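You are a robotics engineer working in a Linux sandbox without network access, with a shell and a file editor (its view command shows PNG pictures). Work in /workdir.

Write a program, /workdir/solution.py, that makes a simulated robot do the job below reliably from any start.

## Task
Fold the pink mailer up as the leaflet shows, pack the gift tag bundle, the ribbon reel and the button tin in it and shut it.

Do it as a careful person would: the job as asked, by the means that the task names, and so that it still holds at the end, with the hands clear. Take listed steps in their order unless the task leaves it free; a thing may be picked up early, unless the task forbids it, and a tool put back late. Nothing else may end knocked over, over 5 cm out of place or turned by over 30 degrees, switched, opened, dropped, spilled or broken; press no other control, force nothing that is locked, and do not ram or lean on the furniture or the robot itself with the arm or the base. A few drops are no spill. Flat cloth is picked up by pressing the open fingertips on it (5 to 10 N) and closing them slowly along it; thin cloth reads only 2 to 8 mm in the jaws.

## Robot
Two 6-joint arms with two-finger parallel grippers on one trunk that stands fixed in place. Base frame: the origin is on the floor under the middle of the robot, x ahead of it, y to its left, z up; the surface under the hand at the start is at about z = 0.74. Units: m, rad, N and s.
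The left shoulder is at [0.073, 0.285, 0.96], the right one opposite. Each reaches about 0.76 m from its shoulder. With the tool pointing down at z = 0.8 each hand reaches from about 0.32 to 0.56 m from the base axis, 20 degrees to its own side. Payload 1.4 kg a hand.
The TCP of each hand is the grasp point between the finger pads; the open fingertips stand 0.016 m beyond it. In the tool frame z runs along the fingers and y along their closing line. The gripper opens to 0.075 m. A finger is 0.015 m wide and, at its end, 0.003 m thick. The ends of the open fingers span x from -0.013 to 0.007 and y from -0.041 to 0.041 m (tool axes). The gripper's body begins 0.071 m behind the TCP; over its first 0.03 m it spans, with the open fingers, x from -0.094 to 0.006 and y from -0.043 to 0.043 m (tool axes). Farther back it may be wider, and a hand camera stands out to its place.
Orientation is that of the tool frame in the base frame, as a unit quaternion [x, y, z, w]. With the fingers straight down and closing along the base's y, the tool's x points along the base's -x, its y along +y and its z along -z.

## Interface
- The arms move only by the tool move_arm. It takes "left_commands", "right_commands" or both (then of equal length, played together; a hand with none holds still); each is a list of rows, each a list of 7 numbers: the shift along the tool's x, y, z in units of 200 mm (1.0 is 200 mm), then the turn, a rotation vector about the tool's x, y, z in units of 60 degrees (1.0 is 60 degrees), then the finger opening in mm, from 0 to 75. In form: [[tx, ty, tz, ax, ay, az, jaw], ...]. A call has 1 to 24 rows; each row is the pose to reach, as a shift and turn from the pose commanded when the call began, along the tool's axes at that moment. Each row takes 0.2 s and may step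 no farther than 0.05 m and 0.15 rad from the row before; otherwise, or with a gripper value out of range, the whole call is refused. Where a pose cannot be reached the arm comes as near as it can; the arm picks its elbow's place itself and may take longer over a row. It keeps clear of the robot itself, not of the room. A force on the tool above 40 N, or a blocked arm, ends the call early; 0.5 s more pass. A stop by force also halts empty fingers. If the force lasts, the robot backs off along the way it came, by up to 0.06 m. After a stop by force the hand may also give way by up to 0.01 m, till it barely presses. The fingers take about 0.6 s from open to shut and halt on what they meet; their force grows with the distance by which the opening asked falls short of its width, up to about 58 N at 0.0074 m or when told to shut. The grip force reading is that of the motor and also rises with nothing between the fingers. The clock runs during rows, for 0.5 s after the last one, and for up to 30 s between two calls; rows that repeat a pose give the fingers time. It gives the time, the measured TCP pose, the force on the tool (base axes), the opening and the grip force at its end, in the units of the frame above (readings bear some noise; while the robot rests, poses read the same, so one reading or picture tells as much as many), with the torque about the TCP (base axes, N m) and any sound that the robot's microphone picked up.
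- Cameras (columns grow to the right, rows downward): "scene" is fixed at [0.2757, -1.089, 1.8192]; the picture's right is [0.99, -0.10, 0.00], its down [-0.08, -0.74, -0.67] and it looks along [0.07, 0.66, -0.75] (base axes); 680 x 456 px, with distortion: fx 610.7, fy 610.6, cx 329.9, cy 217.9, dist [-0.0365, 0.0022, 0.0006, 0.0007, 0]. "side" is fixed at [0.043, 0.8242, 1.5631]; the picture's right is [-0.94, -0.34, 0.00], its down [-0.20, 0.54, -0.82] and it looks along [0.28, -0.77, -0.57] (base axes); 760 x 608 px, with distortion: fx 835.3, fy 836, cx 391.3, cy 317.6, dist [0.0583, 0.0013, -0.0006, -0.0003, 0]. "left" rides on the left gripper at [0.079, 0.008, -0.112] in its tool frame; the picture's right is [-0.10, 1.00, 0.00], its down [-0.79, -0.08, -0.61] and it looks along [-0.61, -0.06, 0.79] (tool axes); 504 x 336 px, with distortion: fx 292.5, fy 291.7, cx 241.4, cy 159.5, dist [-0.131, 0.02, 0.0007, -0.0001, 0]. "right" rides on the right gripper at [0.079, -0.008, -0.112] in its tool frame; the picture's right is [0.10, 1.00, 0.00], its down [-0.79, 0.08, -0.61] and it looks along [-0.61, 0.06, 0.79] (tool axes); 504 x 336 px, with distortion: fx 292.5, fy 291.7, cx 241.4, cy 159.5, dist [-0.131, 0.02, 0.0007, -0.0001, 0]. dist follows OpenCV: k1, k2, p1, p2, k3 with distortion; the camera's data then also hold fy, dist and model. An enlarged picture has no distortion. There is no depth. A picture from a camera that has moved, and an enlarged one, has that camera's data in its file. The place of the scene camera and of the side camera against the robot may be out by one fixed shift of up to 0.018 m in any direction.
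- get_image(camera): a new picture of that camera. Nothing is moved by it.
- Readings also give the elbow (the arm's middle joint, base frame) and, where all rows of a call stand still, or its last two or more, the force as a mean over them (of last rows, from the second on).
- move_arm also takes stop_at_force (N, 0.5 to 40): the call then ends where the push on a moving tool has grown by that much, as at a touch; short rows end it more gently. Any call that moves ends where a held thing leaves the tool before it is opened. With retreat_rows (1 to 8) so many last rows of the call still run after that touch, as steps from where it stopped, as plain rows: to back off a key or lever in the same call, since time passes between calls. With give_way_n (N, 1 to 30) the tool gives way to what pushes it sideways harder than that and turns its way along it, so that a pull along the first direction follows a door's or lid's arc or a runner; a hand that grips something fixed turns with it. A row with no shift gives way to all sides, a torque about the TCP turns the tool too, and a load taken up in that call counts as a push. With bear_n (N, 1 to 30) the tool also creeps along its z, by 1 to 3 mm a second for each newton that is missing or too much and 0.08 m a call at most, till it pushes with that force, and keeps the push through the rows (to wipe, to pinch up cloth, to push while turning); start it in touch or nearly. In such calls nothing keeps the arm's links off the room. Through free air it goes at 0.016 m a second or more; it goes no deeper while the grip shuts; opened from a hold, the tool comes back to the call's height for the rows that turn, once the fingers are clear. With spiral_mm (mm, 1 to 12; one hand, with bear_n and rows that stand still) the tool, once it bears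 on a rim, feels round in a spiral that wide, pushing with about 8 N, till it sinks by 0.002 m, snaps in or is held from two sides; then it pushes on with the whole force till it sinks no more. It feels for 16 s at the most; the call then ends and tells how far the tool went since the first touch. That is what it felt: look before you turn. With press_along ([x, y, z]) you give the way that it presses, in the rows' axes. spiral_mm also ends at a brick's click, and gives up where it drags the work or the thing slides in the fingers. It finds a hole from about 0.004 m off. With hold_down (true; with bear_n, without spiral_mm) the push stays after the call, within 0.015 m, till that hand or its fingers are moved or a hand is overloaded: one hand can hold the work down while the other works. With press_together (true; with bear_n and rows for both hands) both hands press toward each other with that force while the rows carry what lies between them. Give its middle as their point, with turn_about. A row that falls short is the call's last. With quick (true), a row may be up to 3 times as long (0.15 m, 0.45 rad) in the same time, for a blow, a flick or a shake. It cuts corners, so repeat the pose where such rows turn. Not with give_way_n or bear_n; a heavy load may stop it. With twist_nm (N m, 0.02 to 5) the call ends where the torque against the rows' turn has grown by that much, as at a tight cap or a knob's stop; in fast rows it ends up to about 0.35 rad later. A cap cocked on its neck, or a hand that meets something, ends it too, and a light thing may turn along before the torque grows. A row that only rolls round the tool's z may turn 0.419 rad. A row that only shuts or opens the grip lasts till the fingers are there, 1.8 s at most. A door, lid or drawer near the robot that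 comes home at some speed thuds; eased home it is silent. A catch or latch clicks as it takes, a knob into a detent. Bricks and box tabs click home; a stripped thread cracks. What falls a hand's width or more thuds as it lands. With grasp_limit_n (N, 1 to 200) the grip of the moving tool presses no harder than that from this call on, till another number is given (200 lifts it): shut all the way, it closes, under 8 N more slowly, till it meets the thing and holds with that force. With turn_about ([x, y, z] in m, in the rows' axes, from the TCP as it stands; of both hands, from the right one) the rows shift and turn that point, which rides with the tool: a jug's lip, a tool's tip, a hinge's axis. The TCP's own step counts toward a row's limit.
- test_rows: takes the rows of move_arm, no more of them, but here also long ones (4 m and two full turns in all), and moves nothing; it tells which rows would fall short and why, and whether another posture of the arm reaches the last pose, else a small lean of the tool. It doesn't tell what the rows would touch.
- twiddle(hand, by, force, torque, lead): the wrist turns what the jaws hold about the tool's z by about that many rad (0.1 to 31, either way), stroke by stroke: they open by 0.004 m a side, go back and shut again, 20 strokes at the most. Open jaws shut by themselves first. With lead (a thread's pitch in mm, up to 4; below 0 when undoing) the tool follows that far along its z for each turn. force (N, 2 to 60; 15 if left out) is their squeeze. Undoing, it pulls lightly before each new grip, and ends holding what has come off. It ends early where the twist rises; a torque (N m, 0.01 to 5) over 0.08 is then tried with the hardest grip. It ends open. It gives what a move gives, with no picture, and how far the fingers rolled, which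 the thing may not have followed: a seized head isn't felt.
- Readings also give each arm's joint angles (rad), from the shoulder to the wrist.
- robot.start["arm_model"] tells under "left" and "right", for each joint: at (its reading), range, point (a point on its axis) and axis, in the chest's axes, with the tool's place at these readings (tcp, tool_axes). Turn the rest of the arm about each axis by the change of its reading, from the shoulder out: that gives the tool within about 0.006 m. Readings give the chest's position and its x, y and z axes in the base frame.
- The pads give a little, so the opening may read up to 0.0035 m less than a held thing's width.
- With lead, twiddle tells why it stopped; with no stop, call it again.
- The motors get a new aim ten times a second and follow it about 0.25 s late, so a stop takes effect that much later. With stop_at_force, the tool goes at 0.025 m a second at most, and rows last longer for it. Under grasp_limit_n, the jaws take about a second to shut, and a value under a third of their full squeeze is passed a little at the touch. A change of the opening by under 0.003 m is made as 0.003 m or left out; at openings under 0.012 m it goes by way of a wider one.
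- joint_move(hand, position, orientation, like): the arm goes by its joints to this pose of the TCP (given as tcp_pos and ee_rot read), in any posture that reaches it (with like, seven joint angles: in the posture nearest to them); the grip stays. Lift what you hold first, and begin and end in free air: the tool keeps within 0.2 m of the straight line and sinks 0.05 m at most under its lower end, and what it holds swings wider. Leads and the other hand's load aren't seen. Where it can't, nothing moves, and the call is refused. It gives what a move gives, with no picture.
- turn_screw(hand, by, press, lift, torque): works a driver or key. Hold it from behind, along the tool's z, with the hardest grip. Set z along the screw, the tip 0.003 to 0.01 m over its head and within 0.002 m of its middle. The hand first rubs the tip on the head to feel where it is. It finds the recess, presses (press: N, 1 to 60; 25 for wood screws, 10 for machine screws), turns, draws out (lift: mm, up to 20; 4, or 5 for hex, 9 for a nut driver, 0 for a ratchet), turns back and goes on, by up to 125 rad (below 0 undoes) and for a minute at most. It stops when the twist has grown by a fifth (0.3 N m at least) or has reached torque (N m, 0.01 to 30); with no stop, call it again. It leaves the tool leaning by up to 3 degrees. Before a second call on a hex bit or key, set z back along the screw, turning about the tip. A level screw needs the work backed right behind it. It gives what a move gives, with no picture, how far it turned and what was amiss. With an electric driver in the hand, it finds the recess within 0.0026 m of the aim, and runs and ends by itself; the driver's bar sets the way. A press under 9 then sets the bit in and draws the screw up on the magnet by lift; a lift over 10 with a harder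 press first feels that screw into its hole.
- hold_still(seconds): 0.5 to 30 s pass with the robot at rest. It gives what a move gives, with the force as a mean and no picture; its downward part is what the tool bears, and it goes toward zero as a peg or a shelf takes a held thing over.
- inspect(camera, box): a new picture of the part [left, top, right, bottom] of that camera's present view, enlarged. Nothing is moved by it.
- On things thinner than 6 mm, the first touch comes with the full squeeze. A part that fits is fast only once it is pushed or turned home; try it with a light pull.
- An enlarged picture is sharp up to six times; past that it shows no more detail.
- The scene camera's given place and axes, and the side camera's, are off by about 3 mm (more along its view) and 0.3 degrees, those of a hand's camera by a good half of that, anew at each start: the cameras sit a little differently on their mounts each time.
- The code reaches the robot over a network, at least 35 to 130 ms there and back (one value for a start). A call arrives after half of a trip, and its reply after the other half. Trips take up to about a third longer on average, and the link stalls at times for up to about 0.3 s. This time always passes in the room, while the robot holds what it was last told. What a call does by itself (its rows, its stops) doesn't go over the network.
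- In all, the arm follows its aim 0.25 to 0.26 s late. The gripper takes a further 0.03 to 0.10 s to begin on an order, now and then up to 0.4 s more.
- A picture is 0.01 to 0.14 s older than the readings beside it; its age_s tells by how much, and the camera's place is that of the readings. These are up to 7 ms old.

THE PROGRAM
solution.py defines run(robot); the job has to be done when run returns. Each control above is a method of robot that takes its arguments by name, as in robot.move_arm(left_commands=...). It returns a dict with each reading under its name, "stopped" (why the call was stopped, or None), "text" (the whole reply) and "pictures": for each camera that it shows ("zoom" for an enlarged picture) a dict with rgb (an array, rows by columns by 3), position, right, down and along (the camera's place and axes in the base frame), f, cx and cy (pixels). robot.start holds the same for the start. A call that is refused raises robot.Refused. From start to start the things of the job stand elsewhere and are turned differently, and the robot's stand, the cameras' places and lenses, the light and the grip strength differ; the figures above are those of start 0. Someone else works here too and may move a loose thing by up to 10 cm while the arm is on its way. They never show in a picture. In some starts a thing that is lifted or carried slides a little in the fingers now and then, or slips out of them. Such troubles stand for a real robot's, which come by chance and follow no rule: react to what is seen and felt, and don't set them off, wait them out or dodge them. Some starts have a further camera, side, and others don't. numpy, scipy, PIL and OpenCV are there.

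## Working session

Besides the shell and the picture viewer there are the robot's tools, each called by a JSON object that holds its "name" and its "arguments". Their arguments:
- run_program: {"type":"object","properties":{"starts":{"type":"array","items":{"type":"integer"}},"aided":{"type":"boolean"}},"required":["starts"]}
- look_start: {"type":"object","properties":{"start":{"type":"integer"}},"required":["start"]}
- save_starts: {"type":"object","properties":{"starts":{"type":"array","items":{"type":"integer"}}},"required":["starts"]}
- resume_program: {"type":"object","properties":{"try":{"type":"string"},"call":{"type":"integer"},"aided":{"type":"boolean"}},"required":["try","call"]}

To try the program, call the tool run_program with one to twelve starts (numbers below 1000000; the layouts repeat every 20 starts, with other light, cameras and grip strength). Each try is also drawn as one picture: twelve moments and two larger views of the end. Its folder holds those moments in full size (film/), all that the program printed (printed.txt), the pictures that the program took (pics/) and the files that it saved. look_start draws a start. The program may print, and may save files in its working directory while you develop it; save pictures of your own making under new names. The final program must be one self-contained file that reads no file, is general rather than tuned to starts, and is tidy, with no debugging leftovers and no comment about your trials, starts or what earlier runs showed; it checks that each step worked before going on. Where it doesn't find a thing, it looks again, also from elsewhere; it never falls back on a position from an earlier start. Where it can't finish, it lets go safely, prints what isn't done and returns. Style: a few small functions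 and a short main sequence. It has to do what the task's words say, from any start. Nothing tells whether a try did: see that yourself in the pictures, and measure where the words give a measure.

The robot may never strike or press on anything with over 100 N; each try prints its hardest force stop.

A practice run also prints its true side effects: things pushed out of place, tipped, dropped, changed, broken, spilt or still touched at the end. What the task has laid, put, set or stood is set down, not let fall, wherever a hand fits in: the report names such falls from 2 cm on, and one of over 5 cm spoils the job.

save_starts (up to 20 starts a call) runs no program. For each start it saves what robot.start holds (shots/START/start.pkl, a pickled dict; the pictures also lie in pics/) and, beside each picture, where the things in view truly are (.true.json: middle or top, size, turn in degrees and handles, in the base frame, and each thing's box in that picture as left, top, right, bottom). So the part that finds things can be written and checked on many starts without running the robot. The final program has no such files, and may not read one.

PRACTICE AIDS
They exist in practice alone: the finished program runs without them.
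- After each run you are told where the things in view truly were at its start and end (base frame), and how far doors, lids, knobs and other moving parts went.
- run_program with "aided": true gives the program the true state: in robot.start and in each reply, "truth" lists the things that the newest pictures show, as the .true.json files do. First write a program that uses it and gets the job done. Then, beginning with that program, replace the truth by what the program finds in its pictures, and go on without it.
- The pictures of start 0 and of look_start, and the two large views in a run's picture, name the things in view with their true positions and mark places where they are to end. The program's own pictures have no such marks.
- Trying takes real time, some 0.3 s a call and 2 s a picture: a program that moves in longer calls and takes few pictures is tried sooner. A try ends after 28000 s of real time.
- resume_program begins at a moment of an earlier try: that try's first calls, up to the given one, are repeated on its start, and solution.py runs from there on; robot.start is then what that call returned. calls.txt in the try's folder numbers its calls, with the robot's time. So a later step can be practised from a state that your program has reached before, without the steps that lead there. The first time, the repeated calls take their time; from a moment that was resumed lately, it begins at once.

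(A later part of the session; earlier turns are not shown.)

```bash
cd /workdir/dev; cat core.py box.py
```

```text
import re
import numpy as np
import cv2
from scipy.optimize import least_squares

X, Y, Z = np.eye(3)
SIDES = ('left', 'right')
DOWN = np.diag([-1., 1, -1])


def unit(v):
    v = np.asarray(v, float)
    return v / np.linalg.norm(v)


def expm(v):
    return cv2.Rodrigues(np.asarray(v, float))[0]


def logm(R):
    return cv2.Rodrigues(np.ascontiguousarray(R[:3, :3]))[0].ravel()


def rot(axis, deg):
    return expm(unit(axis) * np.radians(deg))


def pose(p=(0, 0, 0), R=np.eye(3)):
    T = np.eye(4)
    T[:3, :3], T[:3, 3] = R, p
    return T


def inv(T):
    return pose(-T[:3, :3].T @ T[:3, 3], T[:3, :3].T)


def app(T, p):
    return np.asarray(p, float) @ T[:3, :3].T + T[:3, 3]


def about(point, R):
    return pose(point - R @ point, R)


def nudge(x, centre=np.zeros(3)):
    return pose(x[:3]) @ about(centre, expm(x[3:6]))


def blend(A, B, s):
    return pose(A[:3, 3] + s * (B[:3, 3] - A[:3, 3]), A[:3, :3] @ expm(s * logm(inv(A) @ B)))


def gap(A, B):
    return np.linalg.norm(B[:3, 3] - A[:3, 3]), np.linalg.norm(logm(inv(A) @ B))


def heading(T):
    return np.degrees(logm(T)[2])


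def spread(poses, step, turn):
    """Places along a list of poses, counted in poses, that lie at most a step and a turn apart."""
    counts = [max(1, int(np.ceil(max(np.divide(gap(A, B), (step, turn))) - 1e-6))) for A, B in zip(poses, poses[1:])]
    return np.concatenate([i + np.arange(1, n + 1) / n for i, n in enumerate(counts)])


def between(poses, s):
    i = min(int(s), len(poses) - 2)
    return blend(poses[i], poses[i + 1], s - i)


def divide(A, targets, step, turn):
    return [between([A] + targets, s) for s in spread([A] + targets, step, turn)]


def quat_matrix(q):
    q = unit(q)
    return expm(unit(q[:3]) * 2 * np.arccos(np.clip(q[3], -1, 1)))


class Failed(Exception):
    pass


JOINTS = [0, 1, 3, 4, 5, 6]
STIFF = np.array([80., 80, 80, 10, 10, 10])
FLEX = np.array([0, 0.04, 0.06, 0.12, 0.12, 0])
BORNE = np.triu(np.ones((4, 4)))[[0, 0, 1, 2, 3, 3]] * [14.4, 9.6, 4.6, 9.3]
TIP = pose([0, 0, 0.016])
MARGIN = np.array([0.08, 0.08, 0.08, 0.15, 0.1, 0.1])


class Arm:
    load = np.zeros(6)

    def __init__(self, start, side):
        m = start['arm_model'][side]
        chest = np.array(start['chest position'])
        self.side, self.tag, self.sign = side, side[0].upper(), 1 if side == 'left' else -1
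        self.rest = np.radians([-10 * self.sign, 50, 90, 40, 90, 0])
        self.zero = np.array(m['at'])[JOINTS]
        self.range = np.array(m['range'])[JOINTS]
        self.points = np.array(m['point'])[JOINTS] + chest
        self.axes = np.array([unit(m['axis'][j]) for j in JOINTS])
        self.home = pose(np.array(m['tcp']) + chest, expm(logm(np.array(m['tool_axes']).T)))
        self.offset, self.seat = np.zeros(6), np.zeros(3)
        self.mount = np.eye(4)
        self.trim = np.zeros((2, 6))
        self.jaw = 1000 * start[side + '_finger_gap']
        self.update(start)
        self.cmd, self.qc = self.read.copy(), self.q.copy()
        self.goal = self.tip()

    def update(self, reply):
        s = self.side
        self.read = pose(reply[s + '_tcp_pos'], quat_matrix(reply[s + '_ee_rot']))
        self.q = np.array(reply[s + '_joint angles'])[JOINTS]
        self.q = (self.q + self.ik(self.read, self.q, limits=False)[0]) / 2
        self.force = np.array(reply[s + '_contact_force'])
        self.width = 1000 * reply[s + '_finger_gap']

    def row(self, T, jaw):
        D = inv(self.cmd) @ T
        return [float(x) for x in (*D[:3, 3] / 0.2, *logm(D) / np.radians(60), np.clip(jaw, 0, 75))]

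    def chain(self, q):
        T, P, A = np.eye(4), [], []
        for p, a, d in zip(self.points, self.axes, q - self.zero):
            P.append(app(T, p))
            A.append(T[:3, :3] @ a)
            T = T @ about(p, expm(a * d))
        return T @ self.home, np.array(P), np.array(A)

    def fk(self, q):
        return self.chain(q)[0]

    def ik(self, T, q, limits=True, tool=np.eye(4), offset=0):
        """Joint angles for a pose; at a joint's end the place is kept and the turn gives."""
        w = np.array([1, 1, 1, .03, .03, .03])
        lo, hi = self.range[:, 0] + MARGIN, self.range[:, 1] - MARGIN
        for _ in range(50):
            C, P, A = self.chain(q + offset)
            C = C @ tool
            e = np.r_[T[:3, 3] - C[:3, 3], logm(T[:3, :3] @ C[:3, :3].T)] * w
            J = np.vstack([np.cross(A, C[:3, 3] - P).T, A.T]) * w[:, None]
            d = np.linalg.solve(J.T @ J + 5e-6 * np.eye(6), J.T @ e)
            if limits:
                J[:, ((q <= lo) & (d < 0)) | ((q >= hi) & (d > 0))] = 0
                d = np.linalg.solve(J.T @ J + 5e-6 * np.eye(6), J.T @ e)
            if np.abs(d).max() < 2e-4:
                break
            q = q + d * min(1, 0.3 / np.abs(d).max())
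            if limits:
                q = np.clip(q, lo, hi)
        return q, (np.linalg.norm(e[:3]), np.linalg.norm(e[3:]) / w[3])

    def weight(self, q):
        """The moment of the arm's own weight on each joint."""
        T, P, A = self.chain(q)
        places = np.array([(P[1] + P[2]) / 2, (P[2] + P[3]) / 2, (P[3] + P[4]) / 2, app(T, [-.044, 0, -.11])])
        d = places - P[:, None]
        return ((A[:, 1:2] * d[..., 0] - A[:, :1] * d[..., 1]) * BORNE).sum(1)

    def bend(self, q):
        return self.offset + FLEX * self.weight(q) / STIFF

    def true(self, q):
        return pose(self.seat) @ self.fk(q + self.bend(q))

    def tip(self, q=None):
        return self.true(self.q if q is None else q) @ TIP

    def solve(self, T, q=None):
        q = self.q if q is None else q
        for _ in range(2):
            q, error = self.ik(pose(-self.seat) @ T, q, tool=TIP, offset=self.bend(q))
        return q, error

    def lag(self, q):
        """How far each joint trails its command, going down and going up; friction grows with the weight borne."""
        width = np.array([0.38, 0.43, 0.4, 1.45, 1.2, 1.05]) + 0.125 * np.abs(self.weight(q)) * [0, 1, 1, 0, 0, 0]
        return np.radians(np.array([-width, width]) + [0, -0.12, -0.14, 0, 0, 0]) + self.trim

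    def plan(self, path, push):
        """Joint commands that carry the fingertip along path despite the joints' friction."""
        out, q, at = [], self.q, self.q.copy()
        for T, F in zip(path, push):
            q, e = self.solve(T, q)
            if e[0] > 0.004 or e[1] > 0.6:
                raise Failed('%s hand cannot reach %s' % (self.side, T[:3, 3]) + ' %s %s' % (np.degrees(q), e))
            s = np.clip((q - at) / np.radians(0.35), -1, 1)
            _, P, A = self.chain(q)
            load = (np.cross(A, T[:3, 3] - self.seat - P) @ F[:3] + A @ F[3:]) / STIFF * 1.12
            lag = self.lag(q)
            at = np.where(np.abs(s) == 1, q, at)
            out.append(q + lag.mean(0) + s * (lag[1] - lag[0]) / 2 + load)
        self.want, self.way, self.load = q, s, F
        return out


class Rig:
    def __init__(self, robot):
        self.robot = robot
        self.arms = [Arm(robot.start, s) for s in SIDES]
        self.clicks = 0

    def play(self, commands, jaws={}, carry=False, **options):
        """Sends joint commands {arm: [q, ...]} of equal length as rows. False: a touch or a slip ended it early."""
        arms = list(commands)
        todo = [{a: (a.fk(q[i]), jaws[a][i] if a in jaws else a.jaw) for a, q in commands.items()} for i in range(len(commands[arms[0]]))]
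        while todo:
            rows, last = [], {a: a.cmd for a in arms}
            for i, aim in enumerate(todo):
                k = max(int(max(np.divide(gap(last[a], aim[a][0]), (0.049, 0.147)))) + 1 for a in arms)
                if len(rows) + k > 24:
                    break
                rows += [(i, {a: (blend(last[a], aim[a][0], (j + 1) / k), aim[a][1]) for a in arms}) for j in range(k)]
                last = {a: aim[a][0] for a in arms}
            reply = self.robot.move_arm(**{a.side + '_commands': [a.row(*r[a]) for _, r in rows] for a in arms}, **options)
            for a in self.arms:
                a.update(reply)
            self.clicks += 'click' in str(reply.get('heard'))
            stop = reply['stopped'] or next((k for k in reply if 'out of reach' in k), None)
            done = min(int(re.search(r'row (\d+)', stop + ' row 99')[1]), len(rows)) if stop else len(rows)
            for a in arms:
                a.cmd, a.jaw = rows[done - 1][1][a]
                a.qc = commands[a][-1]
            todo = todo[rows[done - 1][0] + 1:]
            if stop:
                for a in arms:
                    a.cmd, a.qc = a.read.copy(), a.q.copy()
                if carry or 'left the tool' not in stop:
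                    for a in arms:
                        a.goal, a.load = a.tip(), np.zeros(6)
                    if 'stop_at_force' in options or 'left the tool' in stop:
                        return False
                    raise Failed('a move was cut short')
                if not todo:
                    return self.play({a: q[-1:] for a, q in commands.items()}, **options)
        for a in arms:
            a.qc = commands[a][-1]
        return True

    def move(self, paths, step=0.035, turn=0.12, jaw={}, push={}, free=False, wait=0, **options):
        """Carries each arm's fingertip through its poses; jaw is an opening or one per pose, push a force on the work."""
        paths = {a: [a.goal] + (p if isinstance(p, list) else [p]) for a, p in paths.items()}
        places = {a: spread(p, step, turn) for a, p in paths.items()}
        n = max(map(len, places.values()))
        before, commands, jaws = {a: a.q for a in paths}, {}, {}
        for a, p in paths.items():
            s = np.interp(np.linspace(0, 1, n + 1)[1:], np.linspace(0, 1, len(places[a]) + 1), np.r_[0, places[a]])
            dense = [between(p, x) for x in s]
            loads = [a.load] + (push[a] if isinstance(push.get(a), list) else [push.get(a, np.zeros(6))] * (len(p) - 1))
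            loads = np.array([np.r_[F, np.zeros(6 - len(F))] for F in loads])
            commands[a] = a.plan(dense, np.array([np.interp(s, range(len(p)), F) for F in loads.T]).T)
            j = jaw.get(a, a.jaw)
            jaws[a] = list(np.interp(s, range(len(p)), [a.jaw, *j])) if np.ndim(j) else [j] * n
            commands[a] += commands[a][-1:] * wait
            jaws[a] += jaws[a][-1:] * wait
        for a, p in paths.items():
            a.goal = p[-1]
        ok = self.play(commands, jaws, **options)
        if ok and free:
            for a in paths:
                for j in np.flatnonzero((np.abs(a.way) == 1) & ((a.q - before[a]) * a.way > np.radians(0.3))):
                    k = int(a.way[j] > 0)
                    a.trim[k, j] += 0.15 * np.clip(a.qc[j] - a.q[j] - a.lag(a.q)[k, j], -0.01, 0.01)
        return ok

    def settle(self, arms, tol=0.0015, tries=3):
        for _ in range(tries):
            off = [a for a in arms if gap(a.tip(), a.goal)[0] > tol]
            if not off:
                return
            commands = {}
            for a in off:
                T, P, A = a.chain(a.q + a.offset)
                p = a.tip()[:3, 3]
                J = np.cross(A, p - a.seat - P).T
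                held, lag = a.qc - a.q, a.lag(a.q)
                e = a.solve(a.goal)[0] - a.q
                w = np.where(np.abs(e) > np.radians(0.2), 1, 0.05) * np.array([1, .6, .6, 1.5, 2, 0])
                e = w * np.linalg.solve(J @ (J * w).T + 1e-5 * np.eye(3), a.goal[:3, 3] - p).dot(J)
                s = np.sign(e) * (np.abs(e) > np.radians(0.08))
                lead = np.where(s > 0, np.maximum(lag[1], held), np.minimum(lag[0], held))
                aim = np.where(s != 0, a.q + 0.75 * e + lead, a.q + 0.7 * held)
                commands[a] = [aim - 0.25 * s * np.abs(lead - held), aim]
            self.play(commands)


def project(cam, P):
    V = (np.asarray(P, float) - cam['position']) @ np.array([cam['right'], cam['down'], cam['along']]).T
    x, y = V[..., 0] / V[..., 2], V[..., 1] / V[..., 2]
    if 'dist' in cam:
        k1, k2, p1, p2, k3 = cam['dist']
        r = x * x + y * y
        g = 1 + k1 * r + k2 * r * r + k3 * r ** 3
        x, y = x * g + 2 * p1 * x * y + p2 * (r + 2 * x * x), y * g + p1 * (r + 2 * y * y) + 2 * p2 * x * y
    return np.stack([cam['f'] * x + cam['cx'], cam.get('fy', cam['f']) * y + cam['cy']], -1)


def mirrored(half):
    return half + [(u, -v) for u, v in half[::-1]]


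CARD = 0.003
PANELS = {
    'base': (None, (51.3, 0), (-1, 0), mirrored([(-51.3, 93.2), (51.3, 93.2)])),
    'front': ('base', (-51.3, 0), (-1, 0), mirrored([(-94.2, 0), (-95.6, 5.3), (-99.4, 9.1), (-104.7, 10.5), (-104.7, 91), (-51.3, 91)])[:-1]),
    'back': ('base', (51.3, 0), (1, 0), mirrored([(51.3, 91), (104.7, 91)])),
    'lid': ('back', (104.7, 0), (1, 0), mirrored([(104.7, 83), (205, 83)])),
    'flap': ('lid', (204, 0), (1, 0), mirrored([(204, 78), (230, 78), (241, 75), (249, 67), (252, 56)]))}
for tag, s in (('L', 1), ('R', -1)):
    ear = [(102.2, 90), (100.5, 112.7), (86, 138), (57.3, 138), (54.3, 134.3), (54.3, 90)]
    for name, parent, hinge, outline in (
            ('front ear', 'front', 90, [(-u, v) for u, v in ear]),
            ('back ear', 'back', 90, ear),
            ('outer', 'base', 93.2, [(-53.2, 93.2), (-53.2, 146.3), (53.2, 146.3), (53.2, 93.2)]),
            ('top', 'outer' + tag, 146.3, [(-49, 146.3), (-49, 153.3), (49, 153.3), (49, 146.3)]),
            ('inner', 'top' + tag, 153.3, [(-49, 153.3), (-46, 204.7), (46, 204.7), (49, 153.3)]),
            ('wing', 'lid', 82, [(108.7, 82), (111, 94.3), (119, 105), (133.8, 116.5), (150, 125.8), (183.5, 125.8), (198, 82)])):
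        PANELS[name + tag] = (parent, (0, s * hinge), (0, s), [(u, s * v) for u, v in outline])


def frames(angles):
    """Where each panel lies in the mailer's frame for these hinge angles (degrees); the base's own is its tilt off the table."""
    F = {}
    for name, (parent, hinge, out, _) in PANELS.items():
        F[name] = F.get(parent, np.eye(4)) @ about(np.r_[hinge, 1.5] / 1000, rot(np.cross([*out, 0], Z), angles.get(name, 0)))
    return F
```

```bash
cd /workdir/dev; cat job.py
```

```text
def turned(arm, yaw=0, ahead=0, inward=0):
    """Fingers down, the wide side turned by yaw from ahead to the other arm, then pointing ahead and to the other arm."""
    return rot(-Y, ahead) @ rot(X, -arm.sign * inward) @ rot(Z, -arm.sign * yaw) @ DOWN


def polar(r, deg):
    return r * np.array([np.cos(np.radians(deg)), np.sin(np.radians(deg))])


def lifted(T, z):
    return pose(z * Z) @ T


def until(done, act, trouble, tries=3):
    """Acts until the result is seen to be there."""
    for _ in range(tries):
        if done():
            return
        act()
    if not done():
        raise Failed(trouble)


class Bench:
    """The mailer's place and folds, and the basic moves on it. Places are in mm in the mailer's frame, v toward the arm's own side."""

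    def __init__(self, robot):
        self.rig = Rig(robot)
        self.eyes = Eyes(self.rig)
        self.left, self.right = self.rig.arms
        self.angles, self.seen = dict.fromkeys(PANELS, 0.0), dict.fromkeys(PANELS, 0.0)
        self.free = [name for name in PANELS if not name.startswith(('base', 'top'))]
        self.holder = None

    def at(self, arm, p, yaw=0, ahead=0, inward=0, finger=0):
        """The tool pose that has the fingertips' middle, or a point so many mm along the jaws from it, at p."""
        mirror = np.array([1, arm.sign, 1]) / 1000
        return self.B @ pose(mirror * p, turned(arm, yaw, ahead, inward)) @ pose(-mirror * Y * finger)

    def spot(self, arm, panel, p, **angles):
        """Where a place on the flat blank comes to lie, and the way its panel faces."""
        mirror = np.array([1, arm.sign, 1]) / 1000
        T = frames({**self.angles, **angles})[panel]
        return app(T, mirror * p) / mirror, self.B[:3, :3] @ T[:3, 2]

    def grip(self, arm, panel, p, way, face, **angles):
        """The tool pose with the fingers along a panel's two faces, their tips at its flat place p and pointing this way."""
        z = np.r_[polar(1, way) * [1, arm.sign], 0]
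        y = -face * arm.sign * Z
        return self.B @ frames({**self.angles, **angles})[panel] @ pose(np.array([p[0], p[1] * arm.sign, 1.5]) / 1000, np.c_[np.cross(y, z), y, z])

    def on_front(self, arm, **angles):
        return self.grip(arm, 'front', (-76, 42), -38, -1, **angles)

    def wrench(self, T, force, p):
        """The load at the fingertips of the pose T when the tool pushes with force (mailer's axes) through the point p."""
        F = self.B[:3, :3] @ force
        return np.r_[F, np.cross(app(self.B, np.divide(p, 1000)) - T[:3, 3], F)]

    def stand_by(self, *arms):
        """Takes free hands beside the mailer, where their cameras see it."""
        centre = np.r_[max(self.B[0, 3] - 0.02, 0.3), self.B[1:3, 3]]
        self.rig.move({a: pose(centre + [0, 0.205 * a.sign, 0.125], turned(a, 65, 5, 28)) for a in arms}, jaw={a: 60 for a in arms}, free=True)

    def look(self, **loose):
        """Measures the mailer's place and folds; loose tells by how many degrees a hinge may have moved."""
        if self.holder:
            self.follow()
        self.B, self.angles = self.eyes.measure(self.B, self.angles, self.seen, {**dict.fromkeys(self.free, 2), **loose})
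        self.seen = dict(self.angles)
        if self.holder:
            self.held = inv(self.B) @ self.holder.tip()

    def follow(self):
        """Notes how the mailer has moved with the hand that holds it."""
        T = self.holder.tip()
        R = rot(Z, heading(T @ inv(self.held)))
        self.B = pose(np.r_[(T[:3, 3] - R @ self.held[:3, 3])[:2], TABLE], R)

    def pinch(self, arm, grip, hinges):
        """Takes a panel by its faces. grip gives the pose that holds it, the pose to shut from, the way out and the opening."""
        for _ in range(3):
            T, around, out, width = grip()
            self.rig.move({arm: [pose(out * d) @ around for d in (0.085, 0.045)]}, jaw={arm: width}, free=True)
            self.rig.move({arm: around}, step=0.012)
            self.rig.move({arm: T}, jaw={arm: 0}, step=0.003, wait=3, grasp_limit_n=200)
            if 1 < arm.width < 5:
                return
            self.release(arm, out)
            self.stand_by(arm)
            self.look(**hinges)
        raise Failed('the fingers do not get hold of the card')

    def release(self, arm, out):
        self.rig.move({arm: arm.goal}, jaw={arm: 22}, wait=1)
        self.rig.move({arm: [pose(out * d) @ arm.goal for d in (0.04, 0.08)]}, step=0.02)

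    def slide(self, arm, B):
        """Slides the mailer over the table by a pinched wall."""
        self.rig.move({arm: [T @ inv(self.B) @ arm.goal for T in divide(self.B, [B], 0.02, 0.1)]})
        self.B = B

    def hold(self, arm, forward=0):
        """Has this hand hold the mailer by its front wall, square to the robot, and the other stand by."""
        if self.holder is not arm:
            self.let_go()
            self.look(front=8, back=8)
            self.pinch(arm, lambda: (self.on_front(arm), self.on_front(arm), Z, 26), {'front': 15})
            self.angles['front'] = 90
            self.rig.move({arm: self.on_front(arm)})
            self.slide(arm, pose([self.station + forward, 0, TABLE]))
            self.rig.move({arm: arm.goal}, push={arm: -3 * Z})
            self.holder, self.held = arm, inv(self.B) @ arm.goal
            self.stand_by(self.left if arm is self.right else self.right)
            self.look(back=8)

    def let_go(self):
        if self.holder:
            self.follow()
            arm, self.holder = self.holder, None
            self.release(arm, unit(Z - arm.goal[:3, 2]))
            self.stand_by(arm)

    def stroke(self, arm, path, forces=None, **options):
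        """Pushes along a path with these forces while the other hand bears the opposite load."""
        forces = [np.zeros(3)] * len(path) if forces is None else list(forces)
        T = self.holder.goal
        back = [np.r_[-F - 3 * Z, -np.cross(P[:3, 3] - T[:3, 3], F) * Z] for P, F in zip(path, forces)]
        self.rig.move({arm: list(path), self.holder: [T] * len(path)}, push={arm: forces, self.holder: back}, **options)


class Walls(Bench):
    """From the flat blank to upright front and back walls."""

    def drag(self, target):
        """Slides the flat blank over the table under two fingertips."""
        def spots(T, z):
            return {a: easy(a, app(T, [0.02, 0.105 * a.sign, z]), -65 * a.sign, 20) for a in rig.arms}
        rig = self.rig
        press = {a: -4 * Z for a in rig.arms}
        rig.move(spots(self.B, 0.05), jaw={a: 0 for a in rig.arms}, free=True)
        self.look()
        rig.move(spots(self.B, 0.03))
        rig.move(spots(self.B, 0.003), step=0.01)
        rig.move(spots(self.B, 0.003), push=press)
        steps = [spots(T, 0.003) for T in divide(self.B, [target], 0.015, 0.1)]
        way = {a: unit((steps[-1][a] - a.goal)[:3, 3] + 1e-6) for a in rig.arms}
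        rig.move({a: [s[a] for s in steps] for a in rig.arms}, push={a: press[a] + 1.5 * way[a] for a in rig.arms})
        p = [a.tip()[:3, 3] for a in rig.arms]
        rig.move({a: [lifted(a.tip(), z) for z in (0.005, 0.07)] for a in rig.arms}, jaw={a: 40 for a in rig.arms})
        v = unit((p[0] - p[1]) * [1, 1, 0])
        self.B = pose(np.r_[(p[0] + p[1])[:2] / 2, TABLE], np.c_[np.cross(v, Z), v, Z]) @ pose([-0.02, 0, 0])
        self.stand_by(*rig.arms)
        self.look()

    def lay(self, turn):
        """Has the flat blank lie before the robot, turned so, and short of the leaflet."""
        def placed():
            off = (self.B - target)[:2, 3]
            return abs(off[1]) < 0.025 and -slack < off[0] < 0.01 and abs(heading(self.B) - turn) < 7
        reach = max((np.array(panel[3]) @ rot(Z, turn)[0, :2]).max() for panel in PANELS.values()) / 1000
        target = pose([min(self.foot - reach - 0.016, self.station + 0.005), 0, TABLE], rot(Z, turn))
        slack = np.interp(self.foot, (0.6, 0.66), (0.008, 0.02))
        for _ in range(3):
            if not placed():
                self.drag(target)
        if gap(self.B, target)[0] > 0.04:
            raise Failed('the blank does not slide into place')

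    def flip(self, arm, panel, p, yaw, way, side, width, tilt):
        """Starts a fold on the flat blank: one fingertip presses at p, the other takes the panel's edge and swings it up."""
        def place(z, t, w):
            return self.at(arm, (*p, z), yaw, *np.multiply(way, t), finger=side * w / 2)

        def press(T):
            return self.wrench(T, -17 * Z, (p[0], p[1] * arm.sign, 0))
        rig, wide = self.rig, width + 6
        rig.move({arm: [place(80, -4, wide), place(30, -4, wide)]}, jaw={arm: wide}, free=True)
        self.look()
        rig.move({arm: [place(30, -4, wide), place(16, -4, wide)]})
        rig.settle([arm])
        rig.move({arm: place(2, -4, wide)}, step=0.006)
        rig.move({arm: arm.goal}, push={arm: press(arm.goal)})
        rig.play({arm: [arm.qc] * 2}, {arm: [0, 0]}, grasp_limit_n=9)
        path = [place(2, t, width - 4) for t in (-2, *range(0, tilt, 3), tilt)]
        rig.move({arm: path}, push={arm: [press(T) for T in path]}, wait=2, grasp_limit_n=13)
        rig.play({arm: [arm.qc]}, {arm: [arm.width + 8]})
        rig.move({arm: [arm.goal, arm.goal @ pose([0, 0, -0.03]), place(80, tilt / 2, width)]}, step=0.02, grasp_limit_n=200)
        self.stand_by(arm)
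        self.angles[panel] = max(self.angles[panel], 10)
        self.look(**{panel: 10})

    def start_fold(self, arm, panel, turn, *how):
        def flip():
            self.lay(turn)
            self.flip(arm, panel, *how)
        until(lambda: self.angles[panel] > 9, flip, 'a wall does not come off the table', 6)

    def start_folds(self):
        u = np.interp(self.B[0, 3], (0.29, 0.37), (26, -15))
        for arm in self.rig.arms:
            self.start_fold(arm, 'inner' + arm.tag, -3, (u, 140), 0, (0, -1), -1, 65, 36)
        self.start_fold(self.right, 'front', np.interp(self.foot, (0.56, 0.6), (-28, -4)), (-39, -55 if self.foot < 0.63 else 45), 90, (-1, 0), 1, 66, 30)

    def raise_base(self, top=75):
        """Starts the back crease: with the back wall pinned, the base is swung up by the front wall's raised edge."""
        def place(u, z):
            return self.at(arm, (u, 25, z), 90, np.interp(self.B[0, 3] + u / 1000, (0.165, 0.21, 0.27), (-17, -8, 10)), 30)

        def pin(z):
            return self.at(other, (90, 40, z), 90, np.interp(self.B[0, 3] + z / 2000, (0.42, 0.52), (0, 20)), 30)

        def behind(back, front=27):
            edge = np.array([51.3, 1.5]) + polar(102.6, 180 - back) + polar(53.4, 180 - back - front) + polar(4.5, 270 - back - front)
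            return place(*(edge - polar(12, 180 - max(back + front, 73))))
        rig, (other, arm) = self.rig, self.rig.arms
        self.lay(np.interp(self.foot, (0.56, 0.6), (15, -2)))
        rig.move({other: [pin(100), pin(35)]}, jaw={other: 0}, free=True)
        rig.move({other: pin(5)}, step=0.006)
        rig.move({other: pin(5)}, push={other: -15 * Z})
        rig.move({arm: [place(-120, 80), place(-116, 25)]}, jaw={arm: 0}, free=True)
        rig.move({arm: place(-113, 5)}, step=0.008)
        angles = np.linspace(0, top, 11)
        arc = [behind(a) for a in angles]
        rig.move({arm: arc}, push={arm: [self.B[:3, 0] * f for f in np.interp(angles, (0, 15, 75), (1, 2, 3))]}, step=0.01, wait=8)
        rig.move({arm: [pose(self.B[:3, 0] * -0.012) @ T for T in arc[:3:-1]] + [self.at(arm, (-75, 70, 150), 90, 5, 35)]}, step=0.02)
        rig.move({other: [pin(z) for z in (5, 20, 120)]}, step=0.02)
        self.angles.update(back=38, base=38)
        self.stand_by(other, arm)
        self.look(base=20, back=20, front=8)

    def bend(self, arm, pose_at, start, top, brace):
        """Turns a pinched wall from start to top and back to its new rest; the base bears on the table at brace."""
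        def load(a, rest):
            moment = 0.0075 * max(0, min(a - rest, 0.32 * a + 10))
            return self.wrench(pose_at(a), -moment / 0.103 * Z, brace) + self.wrench(pose_at(a), -1.5 * Z, np.multiply(brace, [-1, 1, 1]))
        up, down = np.linspace(start, top, 12)[1:], np.linspace(top, 90, 6)[1:]
        self.rig.move({arm: [pose_at(a) for a in up]}, push={arm: [load(a, 20) for a in up]}, wait=10)
        self.rig.move({arm: arm.goal}, push={arm: arm.load - np.r_[3 * Z, 0, 0, 0]})
        self.rig.robot.hold_still(seconds=15)
        self.rig.move({arm: [pose_at(a) for a in down]}, push={arm: [load(a, 90) for a in down]})

    def fold_front(self):
        """Takes the front wall while the base stands up, lays the base down and folds the wall well past upright."""
        def grip():
            rest = self.angles['front']
            front = max(rest, 78 - self.angles['base'])
            T, mid = self.on_front(arm, front=front), self.on_front(arm, front=(front + 3 * rest) / 4)
            return T, pose(mid[:3, 3], T[:3, :3]), unit(Z - 0.45 * self.B[:3, 0]), 26 + (front - rest) / 2
        arm = self.right
        self.pinch(arm, grip, {'base': 15, 'back': 15, 'front': 15})
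        base, start = self.angles['base'], self.B
        front, path = max(self.angles['front'], 78 - base), []
        for s in np.linspace(0, 1, 8)[1:]:
            self.B = blend(start, pose([min(self.station - 0.03, self.foot - 0.195), 0.01, TABLE], rot(Z, -22)), s ** 2)
            path.append(self.on_front(arm, front=front + s * (90 - front), base=(1 - s) * base))
        self.rig.move({arm: path}, step=0.02)
        self.angles.update({'base': 0, 'front': 90, 'back': 32, 'front earL': -26, 'front earR': -26})
        self.bend(arm, lambda a: self.on_front(arm, front=a), 90, 156, (51, -40, 0))
        self.slide(arm, pose([min(self.station - 0.015, self.foot - 0.18), -0.02, TABLE], rot(Z, 17)))
        self.holder, self.held = arm, inv(self.B) @ arm.goal
        self.stand_by(self.left)
        self.look(back=10, front=4, **{'front earL': 5, 'front earR': 5})

    def fold_back(self):
        """Folds the back wall well past upright by its left ear."""
        def pose_at(back, ear=None):
            ear = np.interp(back, (35, 90, 130, 158), (22, 3, -12, -36)) if ear is None else ear
            return self.grip(arm, 'back earL', (80, 112), -126, 1, **{'back': back, 'back earL': ear})

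        def grip():
            T, mid = pose_at(self.angles['back']), pose_at(self.angles['back'], 5)
            return T, pose(mid[:3, 3], T[:3, :3]), unit(-mid[:3, 2] + 0.15 * Z), 28
        arm = self.left
        self.pinch(arm, grip, {'back': 15, 'back earL': 15})
        self.let_go()
        self.bend(arm, pose_at, self.angles['back'], 158, (-51, 90, 0))
        self.release(arm, -arm.goal[:3, 2])
        self.angles.update({'front': 90, 'back': 87, 'back earL': -10, 'back earR': -20})
        self.stand_by(arm)
        self.look(back=10, front=8, **{'back earL': 10, 'back earR': 10})

    def fold_walls(self):
        if self.angles['front'] < 65:
            until(lambda: self.angles['base'] > 22, self.raise_base, 'the back crease does not give')
            self.fold_front()
        until(lambda: self.angles['back'] > 65, self.fold_back, 'the back wall does not stay up', 2)


class Tray(Walls):
    """The ears and the double side walls."""

    # The inner fingertip's v and z, the tool's lean inward and ahead, the opening, and the push inward and down.
    ROLL = np.array([(197, 5, 45, 12, 0, 0.5, 0), (186, 12, 45, 12, 0, 0.5, -0.5), (182, 31, 45, 14, 0, 0.5, -0.5), (171, 55, 43, 16, 10, 0.7, -0.5),
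                     (154, 77, 40, 18, 30, 1, -0.3), (130, 91, 38, 20, 47, 1, 0), (101, 98, 36, 23, 60, 1.2, 0.5), (70, 98, 35, 26, 67, 1, 1),
                     (52, 83, 35, 28, 63, 1, 1.5), (44, 63, 32, 30, 60, 0, 2), (44, 43, 20, 30, 54, 0, 2.5), (50, 25, 7, 30, 45, 0, 2.5),
                     (55, 13, -3, 30, 41, 0, 2), (64, 10, -3, 30, 32, 0, 0), (75, 10, 1, 30, 20, 0, -0.5), (84.7, 11, 4, 30, 10, 0, -0.5)])

    def fold_ear(self, arm, wall, top=162):
        def behind(angle, out=0, up=0):
            p, way = self.spot(arm, ear, (62 if wall == 'back' else -62, 123 + out, -4), **{ear: angle})
            return self.at(arm, p + up * Z, -62, np.interp(angle, (0, 90, 155), (np.interp(self.foot, (0.56, 0.62), (-2, -14)), 18, 35) if wall == 'back' else (30, 12, -10)), 31), way
        rig, ear = self.rig, wall + ' ear' + arm.tag
        rest = self.angles[ear]
        self.follow()
        rig.move({arm: self.at(arm, (-25, 190, 95), -62, 12, 31)}, jaw={arm: 0}, free=True)
        rig.move({arm: [behind(rest - 18, *more)[0] for more in ((45, 45), (20, 15), (0, 0))]}, step=0.02)
        angles = (*np.arange(rest, top, 9), top)
        path, ways = zip(*[behind(a) for a in angles])
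        self.stroke(arm, path, [w * np.interp(a - rest, (0, 20, 150), (0, 0.3, 0.7)) for a, w in zip(angles, ways)], step=0.006)
        self.follow()
        arm.goal = behind(top)[0]
        rig.settle([arm], 0.002)
        rig.robot.hold_still(seconds=3)
        self.stroke(arm, [behind(a)[0] for a in (135, 115, 95, 78)] + [behind(60, 25, 25)[0]], step=0.012)
        self.angles[ear] = 88

    def fold_ears(self):
        def fold():
            self.hold(other)
            for wall in ('front', 'back'):
                if self.angles[wall + ' ear' + arm.tag] < 65:
                    self.fold_ear(arm, wall)
            self.rig.move({arm: self.at(arm, (-20, 195, 110), -40, 10, 31)}, free=True)
            self.stand_by(arm)
            self.look(back=12, **dict.fromkeys(ears, 25))
        for arm, other in (self.rig.arms, self.rig.arms[::-1]):
            ears = ['front ear' + arm.tag, 'back ear' + arm.tag]
            until(lambda: min(self.angles[e] for e in ears) >= 65, fold, 'an ear does not stay in')

    def right_back(self, arm):
        """Pushes the back wall upright by the lid's wing."""
        def behind(back, out=0):
            return self.at(arm, self.spot(arm, 'lid', (135, 100 + out, -5), back=back)[0], 0, np.interp(back, (50, 100), (0, 8)), 58)
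        rest = self.angles['back']
        self.rig.move({arm: [behind(95, 85), behind(rest - 10, 55), behind(rest - 10)]}, jaw={arm: 0}, step=0.02)
        self.rig.move({arm: [behind(a) for a in np.linspace(rest, 97, 4)]}, step=0.01, wait=5)
        self.rig.move({arm: [behind(72), behind(72, 60), behind(100, 85)]}, step=0.02)
        self.angles['back'] = 86
        self.stand_by(arm)
        self.look(back=10)

    def roll(self, arm, keys):
        path = [self.at(arm, (-6, v, z), 0, ahead, inward, -width / 2) for v, z, inward, ahead, width, _, _ in keys]
        self.stroke(arm, path, [self.B[:3, :3] @ [0, -arm.sign * k[5], -k[6]] for k in keys], step=0.007, jaw={arm: keys[:, 4]})

    def lock_tab(self, arm):
        """Squeezes a rolled wall's two halves together and rubs the inner one down into its slot."""
        rig = self.rig
        self.roll(arm, self.ROLL[12:])
        rig.move({arm: arm.goal}, jaw={arm: 0}, wait=2)
        if arm.width < 12:
            rig.move({arm: self.at(arm, (-6, 89.7, 9), 0, 30)}, wait=4, grasp_limit_n=6)
            rig.move({arm: arm.goal}, push={arm: -11 * Z}, wait=5)
            rig.move({arm: arm.goal})
        rig.move({arm: arm.goal}, jaw={arm: 24}, wait=1, grasp_limit_n=200)

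    def fold_side(self, arm):
        """Rolls a side wall up and over the ears and presses its tab home."""
        rig, clicks = self.rig, self.rig.clicks
        if self.angles['back'] < 83:
            self.right_back(arm)
        if self.angles['outer' + arm.tag] < 25:
            rig.move({arm: [self.at(arm, (-6, v, z), 0, 12, 45) for v, z in ((232, 70), (224, 22))]}, jaw={arm: 0}, step=0.025)
            rig.move({arm: self.at(arm, (-6, 219, 4), 0, 12, 45)}, step=0.006)
            self.roll(arm, self.ROLL[:12])
        else:
            rig.move({arm: self.at(arm, (-6, 105, 115), 0, 26, 35, -33)}, jaw={arm: 67}, free=True)
            self.roll(arm, np.vstack([(96, 76, 35, 26, 67, 0, 0), (70, 78, 35, 27, 67, 1, 0.5), self.ROLL[8:12]]))
        for _ in range(3):
            if rig.clicks == clicks:
                self.lock_tab(arm)
        rig.move({arm: [lifted(arm.goal, z) for z in (0.05, 0.085)]}, step=0.02)
        self.angles.update({name + arm.tag: 90 for name in ('outer', 'top', 'inner', 'front ear', 'back ear')}, back=90)
        self.seat_tab(arm)

    def seat_tab(self, arm):
        def over(z):
            return self.at(arm, (0, 85.5, z), 80, 14, 22)
        rig = self.rig
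        self.follow()
        rig.move({arm: [over(95), over(72)]}, jaw={arm: 0}, free=True)
        rig.settle([arm])
        rig.move({arm: over(59)}, step=0.005)
        rig.move({arm: over(57)}, push={arm: -12 * Z}, wait=3)
        rig.move({arm: [over(z) for z in (57, 70, 110)]}, step=0.02)
        self.stand_by(arm)
        self.look(**{'outer' + arm.tag: 15, 'top' + arm.tag: 6, 'inner' + arm.tag: 10, 'back': 4})

    def fold_sides(self):
        def fold():
            self.hold(other)
            self.fold_side(arm)
        for arm, other in (self.rig.arms[::-1], self.rig.arms):
            until(lambda: self.angles['outer' + arm.tag] > 78, fold, 'the %s side wall does not lock' % arm.side)
            locked = [name + arm.tag for name in ('outer', 'top', 'inner', 'front ear', 'back ear')]
            self.angles.update(dict.fromkeys(locked, 90))
            self.free = [name for name in self.free if name not in locked]


class Lid(Tray):
    """The wings, the tuck flap and the lid."""

    def start_wing(self, arm, top=104):
        def pose_at(angle):
            return self.grip(arm, wing, (160, 106), -130, 1, **{wing: angle})

        def grip():
            T = pose_at(self.angles[wing])
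            return T, T, -T[:3, 2], 26
        wing = 'wing' + arm.tag
        self.pinch(arm, grip, {wing: 20, 'lid': 6})
        self.rig.move({arm: [pose_at(a) for a in np.linspace(self.angles[wing], top, 9)[1:]]}, wait=4)
        self.rig.move({arm: [pose_at(a) for a in (80, 0.55 * top)]})
        self.release(arm, -arm.goal[:3, 2])
        self.angles[wing] = 0.55 * top

    def fold_wing(self, arm, top=162):
        def behind(angle, out=0):
            p, way = self.spot(arm, wing, (153, 114 + out, -3.5), **{wing: angle, 'lid': self.angles['lid'] + np.interp(angle, (100, 150), (0, -5))})
            return self.at(arm, p, 70, np.interp(angle, (0, 90, 160), (-6, 20, 35)), 50), way
        rig, wing = self.rig, 'wing' + arm.tag
        if self.angles[wing] < 40:
            self.start_wing(arm)
        rest = self.angles[wing]
        self.follow()
        rig.move({arm: [behind(a, out)[0] for a, out in ((rest - 15, 55), (rest - 25, 25), (rest - 22, 0))]}, jaw={arm: 0}, step=0.02)
        angles = (*np.arange(rest, top, 9), top)
        path, ways = zip(*[behind(a) for a in angles])
        self.stroke(arm, path, [w * np.interp(a, (rest, 100), (0.5, 3)) for a, w in zip(angles, ways)], step=0.006)
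        rig.robot.hold_still(seconds=2)
        self.stroke(arm, [behind(a)[0] for a in (135, 115, 95, 78)] + [behind(50, 35)[0]], step=0.012)
        self.angles[wing] = 90
        self.stand_by(arm)
        self.look(lid=4, **{wing: 15})

    def fold_wings(self):
        def fold():
            self.hold(other, 0.02)
            self.fold_wing(arm)
        for arm, other in (self.rig.arms, self.rig.arms[::-1]):
            until(lambda: self.angles['wing' + arm.tag] > 83, fold, 'a wing does not stay in')

    def start_flap(self, arm):
        def pose_at(lid, flap):
            return self.grip(arm, 'flap', (226, 40), -142, 1, lid=lid, flap=flap)

        def grip():
            T = pose_at(self.angles['lid'], self.angles['flap'])
            return T, T, unit(Z - T[:3, 2]), 26
        self.rig.move({arm: self.at(arm, (10, 160, 200), 70, 10, 45)}, free=True)
        self.pinch(arm, grip, {'lid': 8, 'flap': 20})
        self.stroke(arm, [pose_at(-18 * s, 96 * s) for s in np.linspace(0, 1, 9)[1:]], [self.B[:3, 0] * f for f in np.linspace(1, 3, 8)], wait=10)
        self.stroke(arm, [pose_at(-9, 75), pose_at(0, 55)])
        self.release(arm, -arm.goal[:3, 2])
        self.angles.update(lid=0, flap=50)

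    def astride(self, arm, lid, flap, lean=0, r=36, lift=1, behind=0):
        """The pose and opening with one finger behind the lid and the other's tip on the flap's outside."""
        F = frames({**self.angles, 'lid': lid, 'flap': flap})
        R = F['lid'][:3, :3] @ rot(Y, lean)
        tip = app(F['flap'], np.array([204 + r, 25 * arm.sign, -lift]) / 1000)
        width = (app(inv(F['lid']), tip)[2] + behind / 1000) / R[:, 2].dot(F['lid'][:3, 2])
        return self.B @ pose(tip - R[:, 2] * width / 2, R @ rot(Y, 90) @ turned(arm, 90, 0, 30)), 1000 * width

    def fold_flap(self, arm):
        """Rolls the tuck flap in and keeps it so between the fingers."""
        self.start_flap(arm)
        self.follow()
        rest, lid = self.angles['flap'] + 4, self.angles['lid'] - 2
        T, width = self.astride(arm, lid, rest, 0, 39, 12, 6)
        self.rig.move({arm: [lifted(T, 0.04), T]}, jaw={arm: width + 4}, step=0.02)
        angles = np.linspace(rest, 132, 9)
        path, widths = zip(*[self.astride(arm, lid + np.interp(a, (rest, rest + 10, 90), (0, 5, 6)), a, 0, np.interp(a, (90, 120), (39, 36)),
                                          np.interp(a, (60, 110), (4, 1)), np.interp(a, (90, 120), (6, 1))) for a in angles])
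        self.stroke(arm, path, [-Z * np.interp(a, (rest, 95, 132), (1, 4, 3)) for a in angles], step=0.006, jaw={arm: widths})
        self.angles.update(lid=6, flap=134)

    def on_lid(self, arm, lid, ahead, width):
        """The pose with one fingertip on the lid and the other finger in front."""
        tip = self.spot(arm, 'lid', (170, 25, -1), lid=lid)[0]
        return self.at(arm, tip - rot(-Y, ahead) @ X * width / 2, 90, ahead, 30)

    def lower_lid(self, arm):
        """Swings the lid down between the fingers, lets the flap in behind the front wall and presses it home."""
        rig = self.rig
        path, widths = zip(*[self.astride(arm, a, 130, max(0, a - 40)) for a in (12, 18, 26, 34, 42, 50)])
        rig.move({arm: list(path)}, jaw={arm: widths}, push={arm: [self.wrench(T, -2.5 * Z, (-51, 25 * arm.sign, 0)) for T in path]}, step=0.01)
        self.B = self.B @ pose([-0.012, 0, 0])
        self.angles.update(lid=45, flap=140)
        self.look(lid=10, flap=10)
        keys = np.array([(60, 38, 31), (72, 28, 33), (75, 14, 46), (83, 10, 58), (92, 10, 58)])
        rig.move({arm: [self.on_lid(arm, *k) for k in keys]}, jaw={arm: keys[:, 2]}, push={arm: -4.5 * Z}, step=0.005)
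        rig.move({arm: arm.goal}, push={arm: -12 * Z}, wait=4)
        rig.move({arm: [lifted(arm.goal, z) for z in (0, 0.015, 0.09)]}, step=0.015)
        self.angles.update(lid=90, flap=90, wingL=90, wingR=90)

    def shut(self):
        self.fold_flap(self.right)
        self.let_go()
        self.lower_lid(self.right)
        self.stand_by(self.right)
        self.look(lid=25)
        if self.angles['lid'] < 84:
            raise Failed('the lid does not stay shut')
```

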